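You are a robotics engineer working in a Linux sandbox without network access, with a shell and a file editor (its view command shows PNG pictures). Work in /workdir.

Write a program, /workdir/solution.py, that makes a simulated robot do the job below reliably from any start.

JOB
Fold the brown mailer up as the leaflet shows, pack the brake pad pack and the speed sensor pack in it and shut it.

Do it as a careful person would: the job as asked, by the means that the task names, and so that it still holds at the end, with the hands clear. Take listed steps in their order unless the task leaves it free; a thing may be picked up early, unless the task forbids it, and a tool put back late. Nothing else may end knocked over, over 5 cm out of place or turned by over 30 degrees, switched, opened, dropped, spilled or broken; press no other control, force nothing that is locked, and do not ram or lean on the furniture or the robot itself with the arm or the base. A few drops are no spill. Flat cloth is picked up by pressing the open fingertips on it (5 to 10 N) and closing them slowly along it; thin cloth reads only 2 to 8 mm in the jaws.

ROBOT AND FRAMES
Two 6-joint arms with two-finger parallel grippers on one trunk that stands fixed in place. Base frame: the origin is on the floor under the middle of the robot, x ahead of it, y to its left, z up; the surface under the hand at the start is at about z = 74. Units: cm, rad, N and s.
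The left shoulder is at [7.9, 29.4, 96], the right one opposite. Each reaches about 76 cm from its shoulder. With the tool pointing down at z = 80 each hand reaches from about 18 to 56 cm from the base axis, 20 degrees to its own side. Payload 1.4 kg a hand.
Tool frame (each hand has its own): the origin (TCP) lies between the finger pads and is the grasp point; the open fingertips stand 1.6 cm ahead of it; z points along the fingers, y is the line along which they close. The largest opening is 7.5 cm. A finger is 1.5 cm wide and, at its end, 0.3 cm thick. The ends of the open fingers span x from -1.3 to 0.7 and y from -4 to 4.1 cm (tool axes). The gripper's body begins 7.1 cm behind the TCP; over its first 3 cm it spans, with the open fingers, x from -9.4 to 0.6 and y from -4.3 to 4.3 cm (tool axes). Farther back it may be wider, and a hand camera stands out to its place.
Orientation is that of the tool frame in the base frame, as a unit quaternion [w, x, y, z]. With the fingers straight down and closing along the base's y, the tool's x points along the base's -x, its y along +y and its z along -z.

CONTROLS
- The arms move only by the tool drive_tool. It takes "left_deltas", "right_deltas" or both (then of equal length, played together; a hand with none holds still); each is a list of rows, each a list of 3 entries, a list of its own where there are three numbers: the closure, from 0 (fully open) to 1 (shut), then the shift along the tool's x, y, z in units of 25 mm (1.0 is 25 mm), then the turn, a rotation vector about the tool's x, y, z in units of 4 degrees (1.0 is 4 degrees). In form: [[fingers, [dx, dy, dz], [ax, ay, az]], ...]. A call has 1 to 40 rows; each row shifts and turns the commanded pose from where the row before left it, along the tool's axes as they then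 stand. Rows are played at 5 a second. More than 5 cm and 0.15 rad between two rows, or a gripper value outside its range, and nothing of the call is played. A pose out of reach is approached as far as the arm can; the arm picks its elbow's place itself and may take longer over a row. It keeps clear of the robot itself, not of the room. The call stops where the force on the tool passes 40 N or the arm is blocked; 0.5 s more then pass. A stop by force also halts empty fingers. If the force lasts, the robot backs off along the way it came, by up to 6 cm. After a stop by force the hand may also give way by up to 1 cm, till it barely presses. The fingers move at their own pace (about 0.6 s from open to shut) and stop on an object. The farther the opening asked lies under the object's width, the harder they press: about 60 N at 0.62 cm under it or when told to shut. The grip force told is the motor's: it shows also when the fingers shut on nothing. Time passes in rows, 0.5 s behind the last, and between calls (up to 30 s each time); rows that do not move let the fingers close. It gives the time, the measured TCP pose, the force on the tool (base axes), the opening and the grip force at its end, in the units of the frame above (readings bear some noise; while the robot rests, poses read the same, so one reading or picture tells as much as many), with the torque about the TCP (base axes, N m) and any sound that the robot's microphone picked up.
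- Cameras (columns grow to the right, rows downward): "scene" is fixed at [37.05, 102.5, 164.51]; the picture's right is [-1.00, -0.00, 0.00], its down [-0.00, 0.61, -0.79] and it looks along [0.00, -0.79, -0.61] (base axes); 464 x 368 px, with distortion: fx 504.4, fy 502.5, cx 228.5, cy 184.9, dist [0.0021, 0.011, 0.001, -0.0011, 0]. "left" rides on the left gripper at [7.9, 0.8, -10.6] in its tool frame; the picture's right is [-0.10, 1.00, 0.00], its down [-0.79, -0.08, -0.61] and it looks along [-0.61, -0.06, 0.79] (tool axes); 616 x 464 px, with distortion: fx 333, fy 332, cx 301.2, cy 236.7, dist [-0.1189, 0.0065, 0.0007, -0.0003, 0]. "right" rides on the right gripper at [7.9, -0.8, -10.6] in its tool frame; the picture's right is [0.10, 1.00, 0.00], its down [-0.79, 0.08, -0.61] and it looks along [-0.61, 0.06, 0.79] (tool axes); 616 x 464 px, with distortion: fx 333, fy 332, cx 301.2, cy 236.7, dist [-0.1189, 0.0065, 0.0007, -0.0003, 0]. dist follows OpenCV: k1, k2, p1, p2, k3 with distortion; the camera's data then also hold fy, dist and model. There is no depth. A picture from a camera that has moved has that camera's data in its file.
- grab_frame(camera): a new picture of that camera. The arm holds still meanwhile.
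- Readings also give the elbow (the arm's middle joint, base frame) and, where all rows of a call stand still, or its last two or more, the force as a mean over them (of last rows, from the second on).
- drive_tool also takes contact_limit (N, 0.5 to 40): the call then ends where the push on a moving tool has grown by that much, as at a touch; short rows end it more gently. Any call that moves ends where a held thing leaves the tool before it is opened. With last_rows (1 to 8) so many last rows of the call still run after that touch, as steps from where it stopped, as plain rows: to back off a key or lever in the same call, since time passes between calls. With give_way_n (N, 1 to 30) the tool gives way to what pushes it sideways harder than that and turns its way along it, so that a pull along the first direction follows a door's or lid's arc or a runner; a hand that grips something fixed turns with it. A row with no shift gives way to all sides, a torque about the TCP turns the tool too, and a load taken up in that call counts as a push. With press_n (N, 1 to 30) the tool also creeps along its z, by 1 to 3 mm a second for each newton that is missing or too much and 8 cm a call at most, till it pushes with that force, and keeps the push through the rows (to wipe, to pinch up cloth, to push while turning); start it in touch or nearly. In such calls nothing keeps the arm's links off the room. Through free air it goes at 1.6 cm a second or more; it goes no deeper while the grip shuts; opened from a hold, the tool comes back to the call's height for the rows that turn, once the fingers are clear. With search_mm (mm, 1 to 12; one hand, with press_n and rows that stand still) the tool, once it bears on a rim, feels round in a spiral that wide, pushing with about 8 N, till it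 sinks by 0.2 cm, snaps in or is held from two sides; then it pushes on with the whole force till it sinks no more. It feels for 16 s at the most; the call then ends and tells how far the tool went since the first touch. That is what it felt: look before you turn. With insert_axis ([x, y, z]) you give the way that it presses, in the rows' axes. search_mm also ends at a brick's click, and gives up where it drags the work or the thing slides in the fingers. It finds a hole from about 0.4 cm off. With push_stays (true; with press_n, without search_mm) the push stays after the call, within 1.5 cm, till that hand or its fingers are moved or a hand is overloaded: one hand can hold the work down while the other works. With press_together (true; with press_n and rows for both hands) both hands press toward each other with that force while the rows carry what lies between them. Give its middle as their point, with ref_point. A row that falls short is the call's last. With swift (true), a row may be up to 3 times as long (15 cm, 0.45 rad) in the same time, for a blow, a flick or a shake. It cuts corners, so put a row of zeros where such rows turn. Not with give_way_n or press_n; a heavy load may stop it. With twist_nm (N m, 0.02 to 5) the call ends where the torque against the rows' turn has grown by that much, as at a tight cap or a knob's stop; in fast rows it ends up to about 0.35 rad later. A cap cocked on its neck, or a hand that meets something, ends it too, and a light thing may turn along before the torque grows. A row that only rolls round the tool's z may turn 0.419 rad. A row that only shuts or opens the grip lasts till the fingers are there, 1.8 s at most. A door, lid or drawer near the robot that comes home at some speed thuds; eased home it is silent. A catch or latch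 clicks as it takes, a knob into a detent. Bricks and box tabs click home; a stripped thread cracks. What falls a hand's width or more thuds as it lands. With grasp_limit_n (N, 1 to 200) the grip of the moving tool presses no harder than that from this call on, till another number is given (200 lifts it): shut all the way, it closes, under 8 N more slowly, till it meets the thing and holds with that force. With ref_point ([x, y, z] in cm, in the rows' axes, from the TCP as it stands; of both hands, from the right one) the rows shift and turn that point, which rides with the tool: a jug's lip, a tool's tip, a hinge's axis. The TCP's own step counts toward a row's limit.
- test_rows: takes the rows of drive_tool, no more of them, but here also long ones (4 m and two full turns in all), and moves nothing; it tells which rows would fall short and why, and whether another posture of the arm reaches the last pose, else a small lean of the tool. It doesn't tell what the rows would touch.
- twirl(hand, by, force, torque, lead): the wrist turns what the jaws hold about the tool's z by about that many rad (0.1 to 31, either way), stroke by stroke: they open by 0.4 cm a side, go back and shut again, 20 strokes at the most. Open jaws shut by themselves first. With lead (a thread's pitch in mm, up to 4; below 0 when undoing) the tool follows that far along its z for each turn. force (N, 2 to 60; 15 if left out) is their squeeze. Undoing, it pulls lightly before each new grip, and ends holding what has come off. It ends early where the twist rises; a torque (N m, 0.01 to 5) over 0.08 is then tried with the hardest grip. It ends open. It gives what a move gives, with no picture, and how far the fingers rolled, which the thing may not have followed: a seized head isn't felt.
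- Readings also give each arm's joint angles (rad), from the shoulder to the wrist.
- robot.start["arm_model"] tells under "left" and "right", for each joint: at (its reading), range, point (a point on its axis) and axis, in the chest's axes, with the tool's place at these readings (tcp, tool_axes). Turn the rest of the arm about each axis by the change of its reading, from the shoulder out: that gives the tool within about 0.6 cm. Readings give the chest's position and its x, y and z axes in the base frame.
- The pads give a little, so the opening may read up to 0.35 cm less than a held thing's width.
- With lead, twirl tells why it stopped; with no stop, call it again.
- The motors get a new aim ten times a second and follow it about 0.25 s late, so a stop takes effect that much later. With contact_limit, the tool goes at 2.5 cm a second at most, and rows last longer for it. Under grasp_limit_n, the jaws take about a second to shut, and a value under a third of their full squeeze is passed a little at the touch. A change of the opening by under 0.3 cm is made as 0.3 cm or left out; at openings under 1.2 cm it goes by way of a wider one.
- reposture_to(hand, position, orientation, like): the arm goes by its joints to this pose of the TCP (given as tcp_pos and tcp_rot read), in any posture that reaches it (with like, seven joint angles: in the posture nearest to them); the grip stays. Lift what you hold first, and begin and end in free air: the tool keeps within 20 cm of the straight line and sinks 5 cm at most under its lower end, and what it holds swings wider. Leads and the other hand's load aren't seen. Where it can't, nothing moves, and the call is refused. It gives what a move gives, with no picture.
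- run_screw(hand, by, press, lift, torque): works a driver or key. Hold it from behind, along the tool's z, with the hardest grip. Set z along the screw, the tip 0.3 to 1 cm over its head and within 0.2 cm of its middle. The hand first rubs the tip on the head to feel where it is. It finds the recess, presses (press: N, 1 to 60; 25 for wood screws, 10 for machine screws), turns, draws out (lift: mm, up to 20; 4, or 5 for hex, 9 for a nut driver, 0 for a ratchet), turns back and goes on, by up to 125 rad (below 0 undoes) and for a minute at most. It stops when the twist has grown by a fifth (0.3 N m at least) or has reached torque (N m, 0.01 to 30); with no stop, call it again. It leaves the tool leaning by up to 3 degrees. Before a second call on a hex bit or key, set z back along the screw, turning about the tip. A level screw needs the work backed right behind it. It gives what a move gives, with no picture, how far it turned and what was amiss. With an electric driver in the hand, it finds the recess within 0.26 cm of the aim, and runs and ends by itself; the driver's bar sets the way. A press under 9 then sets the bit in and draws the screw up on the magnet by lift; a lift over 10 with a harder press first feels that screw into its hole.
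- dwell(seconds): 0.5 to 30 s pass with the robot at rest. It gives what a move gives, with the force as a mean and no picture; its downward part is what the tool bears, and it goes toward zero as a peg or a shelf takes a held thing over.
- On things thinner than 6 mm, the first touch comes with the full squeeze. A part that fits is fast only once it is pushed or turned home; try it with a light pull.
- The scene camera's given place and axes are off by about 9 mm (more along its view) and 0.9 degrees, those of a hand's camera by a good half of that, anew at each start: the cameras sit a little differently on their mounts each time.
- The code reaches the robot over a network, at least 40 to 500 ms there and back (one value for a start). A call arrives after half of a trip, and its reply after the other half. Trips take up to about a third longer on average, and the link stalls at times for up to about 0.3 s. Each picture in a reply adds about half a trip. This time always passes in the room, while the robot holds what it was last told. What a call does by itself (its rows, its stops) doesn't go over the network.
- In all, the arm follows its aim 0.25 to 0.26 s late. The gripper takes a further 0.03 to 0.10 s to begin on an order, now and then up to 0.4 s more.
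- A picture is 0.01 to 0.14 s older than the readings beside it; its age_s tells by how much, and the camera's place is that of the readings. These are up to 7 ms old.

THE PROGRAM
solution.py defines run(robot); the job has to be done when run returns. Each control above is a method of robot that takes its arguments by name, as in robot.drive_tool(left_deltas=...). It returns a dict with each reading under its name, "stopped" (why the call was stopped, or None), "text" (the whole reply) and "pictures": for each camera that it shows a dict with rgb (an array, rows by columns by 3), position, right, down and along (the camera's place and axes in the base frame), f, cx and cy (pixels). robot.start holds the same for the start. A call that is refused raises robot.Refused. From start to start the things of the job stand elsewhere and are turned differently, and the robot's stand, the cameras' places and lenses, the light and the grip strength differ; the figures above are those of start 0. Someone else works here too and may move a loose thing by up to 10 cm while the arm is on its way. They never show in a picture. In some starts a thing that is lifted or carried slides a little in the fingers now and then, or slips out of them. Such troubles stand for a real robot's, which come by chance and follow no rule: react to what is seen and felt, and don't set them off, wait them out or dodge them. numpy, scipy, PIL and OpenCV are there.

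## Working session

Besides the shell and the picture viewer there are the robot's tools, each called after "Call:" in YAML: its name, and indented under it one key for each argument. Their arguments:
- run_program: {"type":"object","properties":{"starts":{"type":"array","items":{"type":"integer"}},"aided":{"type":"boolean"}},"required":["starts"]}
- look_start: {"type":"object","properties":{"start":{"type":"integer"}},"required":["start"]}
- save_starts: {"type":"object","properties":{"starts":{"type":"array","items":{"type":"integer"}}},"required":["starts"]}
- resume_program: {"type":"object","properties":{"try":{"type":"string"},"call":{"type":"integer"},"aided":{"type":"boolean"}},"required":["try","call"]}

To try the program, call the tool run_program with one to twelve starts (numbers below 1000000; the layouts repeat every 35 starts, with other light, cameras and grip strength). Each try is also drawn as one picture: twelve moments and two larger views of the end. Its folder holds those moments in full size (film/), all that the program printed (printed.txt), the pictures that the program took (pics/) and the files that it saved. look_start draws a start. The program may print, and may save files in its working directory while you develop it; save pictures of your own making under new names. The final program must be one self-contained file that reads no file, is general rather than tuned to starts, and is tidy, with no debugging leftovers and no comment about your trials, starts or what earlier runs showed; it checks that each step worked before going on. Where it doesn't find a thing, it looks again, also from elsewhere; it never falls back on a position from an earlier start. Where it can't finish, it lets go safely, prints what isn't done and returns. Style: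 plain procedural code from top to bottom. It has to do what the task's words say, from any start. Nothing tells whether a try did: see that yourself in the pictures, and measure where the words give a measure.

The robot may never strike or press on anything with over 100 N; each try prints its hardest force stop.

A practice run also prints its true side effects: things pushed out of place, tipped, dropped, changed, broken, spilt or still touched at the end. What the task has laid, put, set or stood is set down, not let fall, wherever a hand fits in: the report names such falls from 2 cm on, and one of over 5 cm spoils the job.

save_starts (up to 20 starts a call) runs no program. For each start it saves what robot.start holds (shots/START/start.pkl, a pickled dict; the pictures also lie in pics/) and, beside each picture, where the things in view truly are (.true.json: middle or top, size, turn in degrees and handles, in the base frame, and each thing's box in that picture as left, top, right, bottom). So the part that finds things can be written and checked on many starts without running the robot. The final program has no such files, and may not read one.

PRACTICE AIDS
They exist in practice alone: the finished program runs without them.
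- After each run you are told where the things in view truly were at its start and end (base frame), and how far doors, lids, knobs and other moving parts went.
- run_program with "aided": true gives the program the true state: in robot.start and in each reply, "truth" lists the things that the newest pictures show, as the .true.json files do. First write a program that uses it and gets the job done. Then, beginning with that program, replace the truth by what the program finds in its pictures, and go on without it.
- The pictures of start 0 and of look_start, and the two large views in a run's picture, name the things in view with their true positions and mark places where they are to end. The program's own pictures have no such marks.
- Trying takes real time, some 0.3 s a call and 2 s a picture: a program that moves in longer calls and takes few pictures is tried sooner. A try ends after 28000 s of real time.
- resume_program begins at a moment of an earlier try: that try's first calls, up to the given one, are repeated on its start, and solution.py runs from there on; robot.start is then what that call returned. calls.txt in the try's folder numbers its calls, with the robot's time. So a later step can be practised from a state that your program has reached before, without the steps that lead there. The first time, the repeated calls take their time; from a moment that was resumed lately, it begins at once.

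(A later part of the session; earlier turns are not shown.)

```bash
cd /workdir; cat src/e_plan.py src/g_hands.py
```

```text
# ---------------------------------------------------------------- choosing how the hands stand

UP = np.array([0.0, 0.0, 1.0])
FINGERS = 2 * len(FINGER)
TIPS = np.r_[np.tile(FINGER[:, 2] > -0.5, 2), np.zeros(len(BODY) + 11, bool)]
HULL = np.array([[0, 3.3, -0.4, 3.5], [0, -3.3, -0.4, 3.5], [-4.3, 0, -7.3, 8.5], [8.7, 0, -12.1, 3.5]])
SWAYING = ("lid", "tuck", "wing+", "wing-")
COARSE = np.r_[np.tile((FINGER[:, 2] > 1.2) | (FINGER[:, 2] < -2.5), 2), np.ones(len(BODY) + 11, bool)]


def to_room(point):
    origin, B = box_frame(S["box"])
    return origin + B @ np.asarray(point, float)


def to_mailer(points, box=None):
    origin, B = box_frame(S["box"] if box is None else box)
    return (points - origin) @ B


def pokes(toward, spread, tilts, best, step=30):
    """Tool axes that point down and, tilted, toward a heading or beside it, at any roll; with what each costs."""
    options = []
    for tilt in tilts:
        for aside in spread if tilt else [0]:
            R = turn("z", np.degrees(np.arctan2(toward[1], toward[0])) + aside) @ turn("y", -tilt) @ DOWN
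            options += [(R @ turn("z", roll), abs(tilt - best) / 150 + abs(aside) / 300) for roll in range(0, 360, step)]
    return options


def straddles(across, pitches, best=0.0):
    """Tool axes whose fingers close along a line, pitched about it; with what each costs."""
    across = unit(across)
    z = unit(across * across[2] - UP)
    return [(spin(across * np.radians(pitch)) @ frame(z, flip * np.cross(across, z)), abs(pitch - best) / 150)
            for pitch in pitches for flip in (1, -1)]


def clearance(centres, radii, at):
    """How clear an arm's balls are, at a stop, of the card, the table and the packs: 1 is ample, 0 touches.

    The fingertips may touch the panels that the stop names under touch, the whole fingers those under grip.
    """
    local, folds = to_mailer(centres, at.get("box")), dict(S["folds"], **at.get("folds", {}))
    finger = np.arange(len(radii)) < FINGERS
    ample, gap = np.where(finger, 0.5, 1.3), np.full(local.shape[:-1], 99.0)
    for name, near in gaps_to_card(local, folds):
        if name in at.get("clasp", ()):
            continue
        if name in at.get("grip", ()):
            near = near + 99 * finger
        elif name in at.get("touch", ()):
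            near = near + 99 * TIPS + 0.4 * finger
        elif name in SWAYING:
            near = near - at.get("sway", 0.1) * np.maximum(local[..., 2] - 3, 0)
        gap = np.minimum(gap, near)
    gap = np.min([gap, np.where(TIPS, 99, centres[..., 2] - TABLE), gap_to_things(centres)], 0)
    for name, pack in S["packs"].items():
        if name not in at.get("grip", ()):
            near = (centres - pack["at"]) @ turn("z", pack["yaw"]) - [0, 0, pack["size"][2] / 2]
            gap = np.minimum(gap, np.linalg.norm(np.maximum(np.abs(near) - pack["size"] / 2, 0), axis=-1) - 0.5)
    return ((gap - radii) / ample).min(-1)


def gap_to_body(hand, q):
    """How far the hull that the robot keeps round a hand is from its chest and shoulders."""
    p, R = forward(hand, q)
    centres = np.abs(p[..., None, :] + HULL[:, :3] @ np.swapaxes(R, -1, -2))
    chest = np.linalg.norm(np.maximum(centres - [14.6, 40, 85.3], 0), axis=-1)
    shoulder = np.linalg.norm(np.maximum(np.abs(centres - [6.8, 30, 92]) - [0, 0, 5], 0), axis=-1) - 3.7
    return (np.minimum(chest, shoulder) - HULL[:, 3]).min(-1)


def gap_between(a, a_radii, b, b_radii):
    a, b = a[..., COARSE, :], b[..., COARSE, :]
    squares = (a ** 2).sum(-1)[..., :, None] + (b ** 2).sum(-1)[..., None, :] - 2 * a @ np.swapaxes(b, -1, -2)
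    return (np.sqrt(np.maximum(squares, 0)) - a_radii[COARSE, None] - b_radii[COARSE]).min((-1, -2))


def rate(hand, way, options, keep):
    """The best of the options (axes, cost, shift) for a hand to go a way: (score, axes, shift, balls at each stop)."""
    axes, costs = np.array([o[0] for o in options]), np.array([o[1] for o in options])
    shifts = np.array([o[2] if len(o) > 2 else np.zeros(3) for o in options])
    postures, score = [], np.ones(len(options))
    for s in way:
        origin, B = box_frame(s.get("box", S["box"]))
        R = B @ s["R"] @ axes
        q, room = inverse(hand, origin + (s["tip"] + shifts @ s["R"].T) @ B.T - TIP * R[..., 2], R)
        postures.append(q)
        score = np.min([score, (room - 0.03) / 0.15, (gap_to_body(hand, q) - 0.8 - np.linalg.norm(s["force"]) / 8) / 2.5], 0)
    alive, balls = np.nonzero(score > 0)[0], []
    if not len(alive):
        return []
    for s, q in zip(way, postures):
        balls.append(arm_balls(hand, q[alive], s["opening"]))
        score[alive] = np.minimum(score[alive], clearance(*balls[-1], s))
    centres = np.stack([b[0] for b in balls], 1).astype(np.float32)
    order = [k for k in np.argsort(costs[alive] - score[alive])[:keep] if score[alive[k]] > 0]
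    return [dict(score=score[alive[k]], cost=costs[alive[k]], axes=axes[alive[k]], shift=shifts[alive[k]], balls=centres[k],
                 radii=balls[0][1]) for k in order]


def grips(inward, pitches, best=0.0):
    """Tool axes, in a flat panel's frame, that take it by its faces; with what each costs."""
    z = np.r_[inward, 0.0]
    return [(turn("z", p) @ frame(z, flip * np.cross(UP, z)), abs(p - best) / 150) for p in pitches for flip in (1, -1)]


def shifted(options, shifts):
    """Each of the options at each of some shifts (x, y, z, cost)."""
    return [(R, cost + shift[3], np.array(shift[:3], float)) for R, cost in options for shift in shifts]


def holding_way(way):
    return [stop([0, 0, 0.3], force=-20 * UP, folds=s.get("folds", {}), touch=s.get("under", ("base", "outer+", "outer-"))) for s in way]


def holds(spots):
    """Ways to press a closed hand on any of some spots (x, y, z, cost)."""
    return shifted([(R, np.arccos(-R[2, 2]) / 4) for R, _ in pokes([1, 0], range(0, 360, 30), (0, 15, 28, 40, 50), 0)[::2]], spots)


def standing(hand):
    """An arm where it is, in the form of a rated option."""
    centres, radii = arm_balls(hand, S[hand]["q"] + deflection(S[hand]["q"], S[hand]["errors"]), S[hand]["opening"])
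    return dict(score=1.0, cost=0.0, balls=centres[None], radii=radii)


def best_plan(way, options, other_way=None, other_options=None, hands=HANDS):
    """Which hand goes a way and how, and how the other goes its own (without one, it stays where it is); or None."""
    best, plan = -9.0, None
    for hand in hands:
        firsts = rate(hand, way, options, 40)
        seconds = rate(OTHER[hand], other_way, other_options, 250) if firsts and other_way else [standing(OTHER[hand])]
        count = min(len(way), len(other_way or way))
        for first in firsts if seconds else []:
            if first["score"] - first["cost"] <= best:
                break
            apart = gap_between(first["balls"][:count], first["radii"], np.array([s["balls"][:count] for s in seconds]), first["radii"]).min(1)
            score = np.minimum(np.minimum([s["score"] for s in seconds], (apart - 2.5) / 3.5), first["score"])
            total = np.where(score > 0, score - first["cost"] - [s["cost"] for s in seconds], -9)
            if total.max() > best:
                k = total.argmax()
                best, plan = total[k], dict(first, hand=hand, score=score[k], other=dict(seconds[k], hand=OTHER[hand]))
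    return plan


def choose(*ways, **hands):
    plan = best_plan(*ways, **hands)
    if plan is None:
        raise Hitch("the hands find no room for this")
    dev_plan(plan)
    return plan


def in_room(plan, way):
    """A way in the mailer's frame, as the chosen hand goes it."""
    stops = []
    for s in way:
        origin, B = box_frame(s.get("box", S["box"]))
        stops.append(dict(s, tip=origin + B @ (s["tip"] + s["R"] @ plan["shift"]), R=B @ s["R"] @ plan["axes"], force=(s["force"].reshape(2, 3) @ B.T).ravel()))
    return stops


def travel(hand, goal):
    """Goes to a stop through free air, by the joints, over or round whatever is in the way."""
    arm, other = S[hand], S[OTHER[hand]]
    if np.abs(arm["aim"] - arm["q"]).max() > 0.06 and not arm["force"].any():
        arm["aim"] = arm["q"] + np.clip(arm["aim"] - arm["q"], -0.5 * DRAG_DOWN, 0.5 * DRAG_UP)
    start, end = arm["q"], within_limits(joints_for(hand, goal["tip"] - TIP * goal["R"][:, 2], goal["R"])[0])
    obstacle = arm_balls(OTHER[hand], other["q"], other["opening"])
    opening = max(arm["asked"], goal["opening"])
    chance, best, t = np.random.default_rng(0), (-99.0, None), np.linspace(0, 1, 12)[:, None]
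    for attempt in range(80):
        lift = np.array([0, -0.12 * min(attempt, 3 + attempt % 3), 0, 0, 0, 0])
        vias = [within_limits(q + lift + chance.normal(0, [0.3, 0.15, 0.15, 0.2, 0.2, 0.3]) * (attempt > 5)) for q in (start, end)]
        corners = [start] + vias + [end]
        path = np.concatenate([a + (b - a) * t for a, b in zip(corners[:-1], corners[1:])])
        centres, radii = arm_balls(hand, path + deflection(start, arm["errors"]), opening)
        clear = np.min([clearance(centres, radii + arm["load"] * TIPS, {}) / 2.5,
                        gap_between(centres, radii, *obstacle) / 5, gap_to_body(hand, path) / 2.5], 0)
        tips = forward(hand, path)[0]
        needed = np.minimum(min(clear[0], 1) + np.linalg.norm(tips - tips[0], axis=1) / 8 - 0.15,
                            min(clear[-1], 1) + np.linalg.norm(tips - tips[-1], axis=1) / 8 - 0.15)
        margin = (clear - np.minimum(needed, 1)).min()
        if margin > best[0]:
            best = margin, corners
        if margin >= 0:
            break
    dev_travel(hand, attempt, best[0])
    route = []
    for a, b in zip(best[1][:-1], best[1][1:]):
        rows = int(np.ceil(max(np.linalg.norm(forward(hand, a)[0] - forward(hand, b)[0]) / 3.5, np.abs(a - b).max() / 0.125)))
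        route += [(a + (b - a) * k / rows, arm["asked"], np.zeros(6)) for k in range(1, rows + 1)]
    route.append((end, goal["opening"], np.zeros(6)))
    if not play({hand: against_friction(hand, route)}):
        raise Hitch("the %s arm was stopped on its way" % hand)
    if goal["exact"]:
        settle(hand, goal)


# ---------------------------------------------------------------- what every step needs

ALL = tuple(PANELS)
MARK = {1: "+", -1: "-"}


def posture_stop(hand, q):
    """The stop of an open hand at a posture that is given for the left arm, and mirrored for the right."""
    p, R = true_pose(hand, np.array(q) * [SIDE[hand], 1, 1, 1, SIDE[hand], SIDE[hand]])
    return stop(p + TIP * R[:, 2], R, JAW)


def withdraw(hands=HANDS):
    """Takes hands to where they are out of the way and their cameras see the mailer."""
    for hand in hands:
        rest = posture_stop(hand, [0.45 + SIDE[hand] * np.clip(S["box"][1], -25, 25) / 45, 0.36, 1.85, 1.29, -1.03, 1.1])
        if np.linalg.norm(pose_of(hand)[0] - rest["tip"]) > 4:
            travel(hand, rest)


def free_hands():
    return [hand for hand in HANDS if np.linalg.norm(S[hand]["force"]) < 3]


def observe(worked=None, stir=1.0):
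    """Brings the belief up to date with a picture from each hand that bears no load. Says whether they fit."""
    return track([look(hand) for hand in free_hands()], worked, stir)


def views_round(count):
    """Views of the mailer from postures that differ as much as they can."""
    views = []
    for hand in HANDS:
        withdraw([OTHER[hand]])
        options = [(R, 0, -15 * R[:, 2]) for R, _ in pokes([1, 0], range(0, 360, 30), (0, 25, 50), 0)]
        way, taken = [stop([0, 2, 4], opening=JAW)], [S[hand]["q"]]
        plans, other = rate(hand, way, options, 999), standing(OTHER[hand])
        goals = [in_room(plan, way)[0] for plan in plans
                 if plan["score"] > 0.9 and gap_between(plan["balls"], plan["radii"], other["balls"], plan["radii"])[0] > 6]
        postures = np.array([inverse(hand, goal["tip"], goal["R"])[0] for goal in goals])
        for _ in range(count if goals else 0):
            k = np.linalg.norm((postures[:, None] - taken) * [2, 2, 2, 1, 1, 0.4], axis=2).min(1).argmax()
            taken.append(postures[k])
            travel(hand, goals[k])
            views.append(look(hand))
    withdraw()
    return views


def go(plan, way):
    if not move(plan["hand"], in_room(plan, way)):
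        raise Hitch("the %s hand was held up" % plan["hand"])


def approach(plan, first):
    """The chosen hand comes to a stop and makes sure from there where the mailer is."""
    travel(plan["hand"], in_room(plan, [first])[0])
    before = S["box"].copy()
    if not observe(stir=0.5) or np.abs((S["box"] - before) * [1, 1, 0.3]).max() > 2.5:
        raise Hitch("the mailer is not where it was")


def follow(plan, way):
    approach(plan, way[0])
    go(plan, way[1:])


def press(plan, force):
    """Sets a closed hand on its spot and keeps it pressing there."""
    follow(plan, [stop([0, 0, 4]), stop([0, 0, 1.1], exact=0.25), stop([0, 0, 0.3], step=0.3), stop([0, 0, 0.3], force=-force * UP)])


def let_go(hand, opening=0.0):
    """Takes the load off a hand, opens it if asked, and draws it back along its fingers or upward."""
    tip, R = pose_of(hand)
    move(hand, [stop(tip, R, S[hand]["asked"])])
    if opening:
        jaws(hand, opening, 3)
    away = -R[:, 2] if opening else unit(UP - R[:, 2])
    for back in (6.5, 4, 2):
        if joints_for(hand, tip + back * away - TIP * R[:, 2], R)[1] > 0:
            return move(hand, [stop(tip + back * away, R, S[hand]["asked"], step=2)])


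def hands_off():
    """Sets down what is carried, and lets go of everything."""
    S.pop("hold", None)
    for hand in sorted(HANDS, key=lambda hand: np.linalg.norm(S[hand]["force"])):
        tip, R = pose_of(hand)
        if S[hand]["load"] and S[hand]["squeeze"] > 8:
            for height in np.arange(tip[2] - 1, TABLE, -1):
                lower = stop([*tip[:2], height], R, S[hand]["asked"], step=0.5, near=1.2)
                if joints_for(hand, lower["tip"] - TIP * R[:, 2], R)[1] < 0 or not move(hand, [lower]):
                    break
        S[hand]["load"] = 0.0
        if tip[2] < TABLE + 22:
            let_go(hand, np.clip(S[hand]["asked"] + 1.4, 3, JAW))


def take_stock(worked):
    """Looks at what a step has done, if need be from other sides."""
    withdraw(free_hands())
    if not observe(worked):
        hands_off()
        anywhere = {name: range(0, 121, 8) for name in ALL[1:]}
        if not track(views_round(3), {**worked, **anywhere}, 2.0):
            raise Hitch("the mailer is not to be seen")


def achieve(what, done, step, worked=None, tries=4):
    """Repeats a step until the pictures show that it is done; worked names the creases that it bends."""
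    for _ in range(tries):
        if done():
            return
        try:
            step()
        except Hitch as hitch:
            print("%s: %s" % (what, hitch))
            hands_off()
        take_stock(worked or {})
        dev_step(what)
    if not done():
        raise Hitch("could not " + what)


def riding(name, point, folds, **more):
    """A stop that rides on a panel."""
    R, t = folded(dict(S["folds"], **folds))[name]
    return stop(R @ np.asarray(point, float) + t, R, folds=folds, **more)
```

```bash
cd /workdir; cat src/k_fold.py src/m_job.py
```

```text
# ---------------------------------------------------------------- the front and the back wall

LIMIT = 118.0
FRONT_GRIP = [0, -7.8, MID]


def front_lift_way():
    """One pad presses against the front wall's edge and takes it up, about the back crease."""
    inward, gape = np.array([0, 1.0, 0]), 3.2
    edge, across = np.array([0, -11.37, 0]), inward * np.cos(0.2) + UP * np.sin(0.2)
    pad, more = edge + gape / 2 * across, dict(opening=gape, grip=ALL, under=("back", "base"))
    way = [stop(pad - 0.9 * inward + 3 * UP, **more), stop(pad - 0.6 * inward + 0.7 * UP, exact=0.12, **more),
           stop(pad - 0.6 * inward, step=0.3, **more), stop(pad - 0.6 * inward, force=-6 * UP, pause=0.2, **more),
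           stop(pad, force=6 * inward - 4 * UP, step=0.2, pause=0.5, **more), stop(pad, force=12 * inward - 3 * UP, pause=0.5, **more)]
    for angle, push, lift in ((4, 12, 0.5), (8, 12, 1), (13, 12, 1.6), (20, 12, 2), (30, 12, 2), (41, 12, 2), (52, 12, 2),
                              (40, 6, 1), (28, 0, 0)):
        folds = {"base": angle, "back": angle, "front": 4.3 * lift}
        force = turn("x", -angle) @ [0, push, lift]
        way.append(stop(on_panel("front", edge, dict(FLAT, **folds)) + pad - edge, force=force, step=0.4 + angle / 80, folds=folds, **more))
        if push == 12:
            way[-1].update(pause=0.2, near=2.0)
    way.append(stop(way[-1]["tip"] - 2 * inward + UP, folds=folds, **more))
    return way, straddles(across, range(-30, 31, 10))


def on_front(base, back, front, down=0.0, ahead=0.0):
    """The stop of a hand that grips the front wall."""
    return riding("front", FRONT_GRIP, {"base": base, "back": back, "front": front}, force=turn("x", -base) @ [0, 0, ahead] - down * UP,
                  grip=ALL, under=("back", "base"), step=1.2)


def walls_way(raised):
    """The raised front wall is gripped, swung over the back crease and back, and then folded over its own."""
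    R, folds = turn("x", -35), {"base": raised, "back": raised}
    middle = on_panel("front", [0, -9.6, MID], dict(FLAT, **folds))
    more = dict(opening=5.0, under=("back", "base"), folds=folds)
    reach = [stop(middle - 4 * R[:, 1], R, **more), stop(middle + 1.8 * R[:, 1], R, exact=0.15, grip=ALL, **more)]
    reach.append(dict(reach[-1], opening=0.0, rows=4, exact=0, pause=0.2))
    held = [on_front(a, a, f, ahead=2) for a, f in ((20, 15), (40, 5), (60, 0))] + [on_front(76, 76, 0, 4, 3.8), on_front(88, 88, 0, 13, 2.5)]
    swing = [on_front(a, a, 0, down, push) for a, down, push in ((97, 12, 0), (108, 10, -2), (LIMIT, 8, -3))]
    swing += [on_front(100, 100, 0, 7), on_front(82, 82, 0, 4), on_front(66, 66, 0, 2), on_front(45, 66, 5), on_front(22, 66, 20),
              on_front(0, 66, 45, 4)] + [on_front(0, 66, a, 6) for a in (70, 95, LIMIT)]
    swing[2]["pause"] = swing[-1]["pause"] = 1.5
    return reach + held, swing + [on_front(0, 66, 92, 4), on_front(0, 66, 68)]


def plan_walls():
    """The plans for the swing, with the hand that holds the back wall down, and for the first lift; or None."""
    (lift, straddling), (held, swing) = front_lift_way(), walls_way(18)
    plan = best_plan(held + swing, shifted(grips([0, 1], range(-40, 41, 10)), [(x, 0, 0, abs(x) / 30) for x in (-3, 0, 3)]),
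                     holding_way(held), holds([(x, y, 0, abs(abs(x) - 3) / 30) for x in (-5, -3, 3, 5) for y in (8.4, 9.2)]))
    first = plan and best_plan(lift, shifted(straddling, [(plan["other"]["shift"][0], 0, 0, 0)]), holding_way(lift),
                               [(plan["other"]["axes"], 0, plan["other"]["shift"])], hands=[plan["hand"]])
    return first and (plan, first)


def raise_walls():
    plans = plan_walls()
    if not plans:
        raise Hitch("the hands find no room for this")
    plan, first = plans
    dev_plan(plan)
    hand, lift = plan["hand"], front_lift_way()[0]
    press(plan["other"], 20)
    for _ in range(4):
        approach(first, lift[0])
        if not move(hand, in_room(first, lift[1:])):
            let_go(hand, 3.3)
        S["folds"].update(base=18, back=18)
        travel(hand, in_room(plan, walls_way(18)[0])[0])
        if observe({("base", "back"): range(0, 31, 3)}, 0.5) and S["folds"]["base"] > 9:
            break
    else:
        raise Hitch("the front wall's edge does not come up")
    held, swing = walls_way(S["folds"]["base"])
    go(plan, held)
    S["folds"].update(held[-1]["folds"])
    let_go(OTHER[hand])
    withdraw([OTHER[hand]])
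    S["folds"].update(swing[-1]["folds"])
    go(plan, swing)
    let_go(hand, 4)


def over_front(front, height, **more):
    return riding("front", [0, FRONT_GRIP[1] - height, MID], {"front": front}, grip=("front",), **more)


def gripping_front(height=0.0):
    front = S["folds"]["front"]
    return [over_front(front, height + 6, opening=4), over_front(front, height, opening=4, exact=0.15), over_front(front, height, rows=4, pause=0.2)]


def carry_box(goal):
    """Takes the front wall and slides the mailer toward a pose, as far as one grip allows."""
    release()
    front, options = S["folds"]["front"], shifted(grips([0, 1], range(-40, 41, 10)), [(x, 0, 0, abs(x) / 30) for x in (-4, 0, 4)])
    for share in (1, 0.7, 0.5, 0.3):
        poses = passage(share * change_to(goal), 7)
        way = [over_front(front, 0.3, box=pose) for pose in poses[1:]] + [over_front(front, 0, box=poses[-1], exact=0.15)]
        way += [over_front(front, 0, box=poses[-1], opening=4, pause=0.2), over_front(front, 6, box=poses[-1], opening=4)]
        plan = best_plan(gripping_front() + way, options)
        if plan and plan["score"] > 0.3:
            break
    plan = plan or choose(gripping_front() + way, options)
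    dev_plan(plan)
    follow(plan, gripping_front())
    S["box"] = poses[-1]
    go(plan, way)


def pushing(name, spot, angle, force=0.0, **more):
    """The stop of a closed fingertip on a panel's outer face."""
    s = riding(name, np.r_[spot, -0.35], {name: angle})
    return stop(s["tip"], force=force * s["R"][:, 2], folds={name: angle}, touch=(name,), **dict(dict(step=1.2), **more))


def overbend_front(side):
    """A fingertip presses the front wall far over, so that it springs back upright."""
    now, spot, out = S["folds"]["front"], [5.0 * side, -10.2], np.array([0, -1.0, 0])
    first, lead = pushing("front", spot, now)["tip"], {"front": max(now, 70)}
    way = [stop(first + 5 * out + 3 * UP, folds=lead), stop(first + 1.2 * out, folds=lead, touch=("front",))]
    way += [pushing("front", spot, a, f, step=0.8) for a, f in ((78, 3), (95, 5), (110, 6), (125, 6), (138, 7))]
    way.append(pushing("front", spot, 150, 13, pause=2))
    way += [pushing("front", spot, a) for a in (135, 115, 98, 84)]
    way.append(stop(way[-1]["tip"] + 5 * out + 2 * UP, folds={"front": 85}))
    spots = [(side * x, y, 0, abs(x - 12) / 30) for x in (8, 12, 14, 17) for y in (0, 3.5)]
    under = [dict(s, under=["base"] + [panel + mark for panel in ("outer", "top", "inner") for mark in "+-"]) for s in way]
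    plan = choose([dict(s, sway=0.0) for s in way], pokes(-out, range(-60, 61, 20), (25, 35, 45, 55), 40), holding_way(under), holds(spots))
    press(plan["other"], 22)
    follow(plan, way)
    S["folds"]["front"] = 85
    let_go(plan["other"]["hand"])


# ---------------------------------------------------------------- the ears and the side walls

UPRIGHT = 88.0


def hold_stop(front=UPRIGHT, down=12.0, **more):
    return over_front(front, 0, force=-down * UP, **more)


def release():
    """The hand that holds the front wall lets it spring back gently and goes away."""
    hold = S.pop("hold", None)
    if hold:
        rest = hold["rest"]
        go(hold, [hold_stop(rest + 2, 0), over_front(rest + 2, 0, opening=4, pause=0.2), over_front(rest, 6, opening=4)])
        S["folds"]["front"] = rest
    withdraw()


def while_held(way, options, side):
    """Plans a way for one hand while the other holds the front wall upright, and has it take that hold."""
    hold, holding = S.get("hold"), [dict(hold_stop(), folds=s.get("folds", {})) for s in way]
    plan = hold and best_plan(way, options, holding, [(hold["axes"], 0, hold["shift"])], hands=[OTHER[hold["hand"]]])
    if plan and plan["score"] > 0.15:
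        dev_plan(plan)
        return plan
    release()
    rest = S["folds"]["front"]
    choices = shifted(grips([0, 1], range(-40, 41, 10), -25 * side), [(-side * x, 0, 0, (6 - x) / 20) for x in (6, 3)])
    plan = choose(way, options, holding + gripping_front(), choices)
    follow(plan["other"], gripping_front() + [hold_stop(rest), hold_stop()])
    S["hold"] = dict(plan["other"], rest=rest)
    S["folds"]["front"] = UPRIGHT
    return plan


def fold_ear(name):
    """A fingertip pushes an ear round into the box, so far that it springs back square."""
    side, end = (1 if "+" in name else -1), (1 if "back" in name else -1)
    now = S["folds"][name]

    def at(angle, force=0.0, **more):
        s = pushing(name, [12.6 * side, 8.5 * end], angle, force * (0.3 + angle / 230))
        return dict(s, R=turn("z", -side * end * 0.25 * (angle - 90)), **more)

    behind, away = at(now - 38, folds={}, touch=()), np.array([side, 0.4 * end, 0.7])
    way = [dict(behind, tip=behind["tip"] + d * away) for d in (6, 3, 0)] + [at(a, 2.2 + 0.4 * end) for a in np.linspace(now + 10, 160 + 4 * end, 7)]
    way[3]["grip"] = way[4]["grip"] = (name,)
    way[-1]["pause"] = 2.0
    way += [at(125), at(100), at(78, folds={name: 90})]
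    way.append(dict(way[-1], tip=way[-1]["tip"] + [5 * side, 0, 4]))
    follow(while_held(way, pokes([-side, 0], range(-50, 51, 10), (25, 35, 45, 55), 40, 15), side), way)
    S["folds"][name] = 90


def flap_stop(side, x, z, tilt, opening, angles, push=(0, 0), **more):
    """A stop, by its outer fingertip, of a hand that leans out over a side flap and closes across it."""
    R, names = turn("y", tilt * side), [name + MARK[side] for name in ("outer", "top", "inner")]
    folds = dict(zip(names, angles))
    for ear in ("front ear" + MARK[side], "back ear" + MARK[side]):
        folds[ear] = max(S["folds"][ear], angles[0])
        if angles[0] > 80:
            names.append(ear)
    return stop([x * side, 0, z] - R[:, 0] * side * opening / 2, R, opening, [push[0] * side, 0, push[1]], folds=folds, grip=names, **more)


def raise_side(side):
    """The box is lifted for a finger to get under a side flap, which it then swings up."""
    def wedge(x, z, angle, force=0.0, **more):
        a = np.radians(angle)
        return flap_stop(side, x, z, 52, 0, (angle, 0, 0), push=(-force * np.sin(a), force * np.cos(a)), **more)

    under = [wedge(26, 4, 0), wedge(23, 1.2, 0), wedge(18.8, 1.2, 0, exact=0.3)]
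    swing = [wedge(*at, step=1) for at in ((17, 3.2, 35, 2), (14.5, 4, 52, 3), (12, 4.4, 66, 4))]
    swing += [wedge(10.2, 4.6, 83, 5, step=1, pause=2), wedge(12, 4.4, 66), wedge(15, 4, 52), wedge(23, 5, 50)]
    plan = while_held(under + swing, straddles([1, 0, 0], range(-40, 41, 10)), side)
    follow(plan, under[:2])
    go(S["hold"], [hold_stop(down=0), hold_stop(down=0, box=np.r_[S["box"], 4.5])])
    go(plan, under[2:])
    go(S["hold"], [hold_stop(down=0, exact=0.15), hold_stop()])
    go(plan, swing)
    S["folds"]["outer" + MARK[side]] = 45


def on_ear(side, back, out=0.0, down=0.0, **more):
    name = "back ear" + MARK[side]
    return riding(name, [side * (11.2 + out), 7.9 + out, MID], {"back": back}, force=[0, 0, -down, 0, -0.02 * side * down, 0],
                  grip=(name,), sway=0.03, **more)


def on_wall(side, out=0.0, down=0.0, **more):
    names = [name + MARK[side] for name in ("outer", "top", "inner", "front ear", "back ear")]
    return stop([8.98 * side, -0.5 * out, 3 + out], force=[0, 0, -down, 0, -0.02 * side * down, 0], grip=names, sway=0.03, **more)


def locked(side):
    return S["folds"]["top" + MARK[side]] + S["folds"]["inner" + MARK[side]] > 165 and S["folds"]["outer" + MARK[side]] > 83


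def squeezing(side, z, opening, down=0.0):
    return flap_stop(side, 9.4, z, 0, opening, (90, 85, 95), push=(-1.5, -down), step=0.3, pause=0.4)


def leading(side, angle, opening, push=0.0):
    """The inner fingertip stays on one spot of a side flap while it swings up."""
    a, tilt = np.radians(angle), np.radians(58)
    x, z = 9.45 + 9.8 * np.cos(a) + opening * np.cos(tilt), 9.8 * np.sin(a) - opening * np.sin(tilt)
    folds = [max(angle + 8, S["folds"]["outer" + MARK[side]])] + [S["folds"][name + MARK[side]] for name in ("top", "inner")]
    return flap_stop(side, x, z, 58, opening, folds, push=(-push, 0), step=0.8)


def seat_tabs(plan, side):
    """The rolled wall is pinched low down till its tabs reach their slots, and then pressed home from above."""
    hand = plan["hand"]
    go(plan, [squeezing(side, *at) for at in ((2.6, 1.7), (1.5, 1.7, 1), (1.5, 0.5))])
    ridge, R = to_mailer(pose_of(hand)[0]) * [1, 0, 0] + [-0.2 * side, 0, 5.9], np.eye(3)
    way = [squeezing(side, 1.5, 1.7), stop(ridge + 1.2 * UP, R, 1.7, step=0.8), stop(ridge + UP, R, 0.0, exact=0.15), stop(ridge, R, step=0.3),
           stop(ridge, R, force=-14 * UP, pause=0.4), stop(ridge + UP, R, step=0.5), stop(ridge + UP, R, 2.2)]
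    for s in way:
        if not S["clicks"]:
            go(plan, [s])


def roll_side(side):
    """One finger pushes the outer wall upright while the other takes the inner wall over its top and down."""
    release()
    flap, back = [name + MARK[side] for name in ("outer", "top", "inner")], S["folds"]["back"]
    first = leading(side, S["folds"][flap[0]] - 17, 2.0)
    lead = [dict(first, tip=first["tip"] + [6 * side, 0, 2]), first]
    lead += [leading(side, *at) for at in ((45, 4, 0.5), (60, 5.5, 1), (75, 6.6, 1.5), (88, 7.2, 2)) if at[0] > S["folds"][flap[0]] - 10]
    roll = [flap_stop(side, x, z, tilt, w, angles, push=(-f, -d), step=0.8, exact=0.3, mend=2.0) for x, z, tilt, w, angles, f, d in (
        (11.3, 3.3, 58, 7, (90, 20, 12), 1, 0), (9.7, 3.0, 57, 6.5, (90, 35, 20), 1.5, 0.5), (9.6, 3.0, 45, 5.8, (90, 60, 20), 2, 1),
        (9.6, 3.0, 32, 5.1, (90, 85, 20), 2.5, 1), (9.55, 2.8, 16, 4.3, (90, 95, 35), 2.5, 1), (9.5, 2.3, 2, 3.3, (90, 95, 55), 2.5, 1))]
    pinch = [squeezing(side, z, w, down) for z, w, down in ((2.4, 2.5, 0), (2.7, 1.9, -2), (3.0, 1.4, -3), (3.0, 1.05, -1))]
    way = [dict(s, folds=dict(s["folds"], back=max(back, 88)), sway=0.06) for s in lead + roll + [squeezing(side, 1.5, 1.7, 12)]]
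    options = shifted(straddles([1, 0, 0], range(-45, 46, 5)), [(0, -y, 0, y / 20) for y in (0, 1)])
    if locked(-side):
        reach = [on_wall(-side, 6, opening=4), on_wall(-side, opening=4, exact=0.15), on_wall(-side, rows=4, pause=0.2)]
        held = [on_wall(-side, down=14)] * 2
        plan = choose(way, options, held[1:] * len(way) + reach, options)
    else:
        reach = [on_ear(-side, back, 5.5, opening=3), on_ear(-side, back, opening=3, exact=0.15), on_ear(-side, back, rows=4, pause=0.2)]
        held = [on_ear(-side, back, down=6), on_ear(-side, 79, down=12), on_ear(-side, 87, down=12)]
        plan = choose(way, options, held[-1:] * len(way) + reach,
                      shifted(grips([0, -1], [side * p for p in range(25, 61, 5)], side * 30), [(0, 0, 0, 0)]))
    follow(plan["other"], reach + held[:-1])
    S["folds"].update(held[-2].get("folds", {}))
    follow(plan, lead)
    go(plan["other"], held[-1:])
    go(plan, roll)
    S["clicks"] = 0
    go(plan, pinch)
    dev_step("pinched")
    for _ in range(3):
        if not S["clicks"]:
            seat_tabs(plan, side)
    let_go(plan["hand"], 3.5)
    let_go(plan["other"]["hand"], 3.5)
    S["folds"].update(zip(flap, (90, 83, 97) if S["clicks"] else (55, 50, 40)), back=87)


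# ---------------------------------------------------------------- the job

def fold(name):
    return S["folds"][name]


def bend(what, name, least, step, most=130):
    """Works on one crease until it rests at some least angle."""
    achieve(what, lambda: fold(name) >= least, step, {name: range(0, most + 1, 5)})


def bring_home(slack):
    achieve("bring the box home", lambda: near_to(S["home"], slack), lambda: carry_box(S["home"]), tries=6)


def lay_out():
    survey()
    first = choose_places()
    dev_note("places", first, S["home"])
    withdraw()
    for name in PACKS:
        achieve("set the %s aside" % name, lambda: name in S["packs"] and not in_the_way(S["packs"][name]["at"]), lambda: park(name))
    achieve("turn the blank", lambda: near_to(first, 4) and walls_can_rise(S["box"]), lambda: drag_blank(first), tries=10)
    track(views_round(5))


def fold_front_and_back():
    achieve("raise the front and back walls", lambda: min(fold("front"), fold("back")) > 50, raise_walls,
            {"back": range(0, 96, 5), "front": range(0, 96, 5)})
    bring_home(2.5)
    bend("stand the front wall up", "front", 78, lambda: overbend_front(1))


def fold_ears():
    bring_home(3.5)
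    for name in ("back ear+", "front ear+", "back ear-", "front ear-"):
        bend("fold the " + name[:-1], name, 78, lambda: fold_ear(name))


def fold_sides():
    for side in (-1, 1):
        bend("raise a side wall", "outer" + MARK[side], 33, lambda: raise_side(side), 90)
    for side in (1, -1):
        bring_home(2.5)
        achieve("lock a side wall", lambda: locked(side), lambda: roll_side(side), {name + MARK[side]: range(0, 106, 7) for name in ("outer", "top", "inner")})


def pack_both():
    for name, side in ((BRAKE, -1), (SENSOR, 1)):
        achieve("pack the " + name, lambda: in_box(name), lambda: put_in(name, side), tries=6)
        S["packs"].pop(name)


def fold_lid():
    for side in (-1, 1):
        bend("fold a wing", "wing" + MARK[side], 86, lambda: fold_wing(side))
    bend("crease the tuck", "tuck", 25, crease_tuck)
    bend("fold the tuck", "tuck", 53, palm_tuck)


def shut_lid():
    bring_home(2.0)
    bend("bring the tuck into the box", "lid", 58, swing_lid, 95)
    bend("press the lid shut", "lid", 87, press_lid, 95)


STAGES = (lay_out, fold_front_and_back, fold_ears, fold_sides, pack_both, fold_lid, shut_lid)


def run(robot):
    set_up(robot)
    left = list(STAGES)
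    try:
        while left:
            left[0]()
            left.pop(0)
    except (Hitch, robot.Refused) as hitch:
        print("Stopped: %s. Not done: %s." % (hitch, ", ".join(stage.__name__.replace("_", " ") for stage in left)))
        hands_off()
    withdraw()
```

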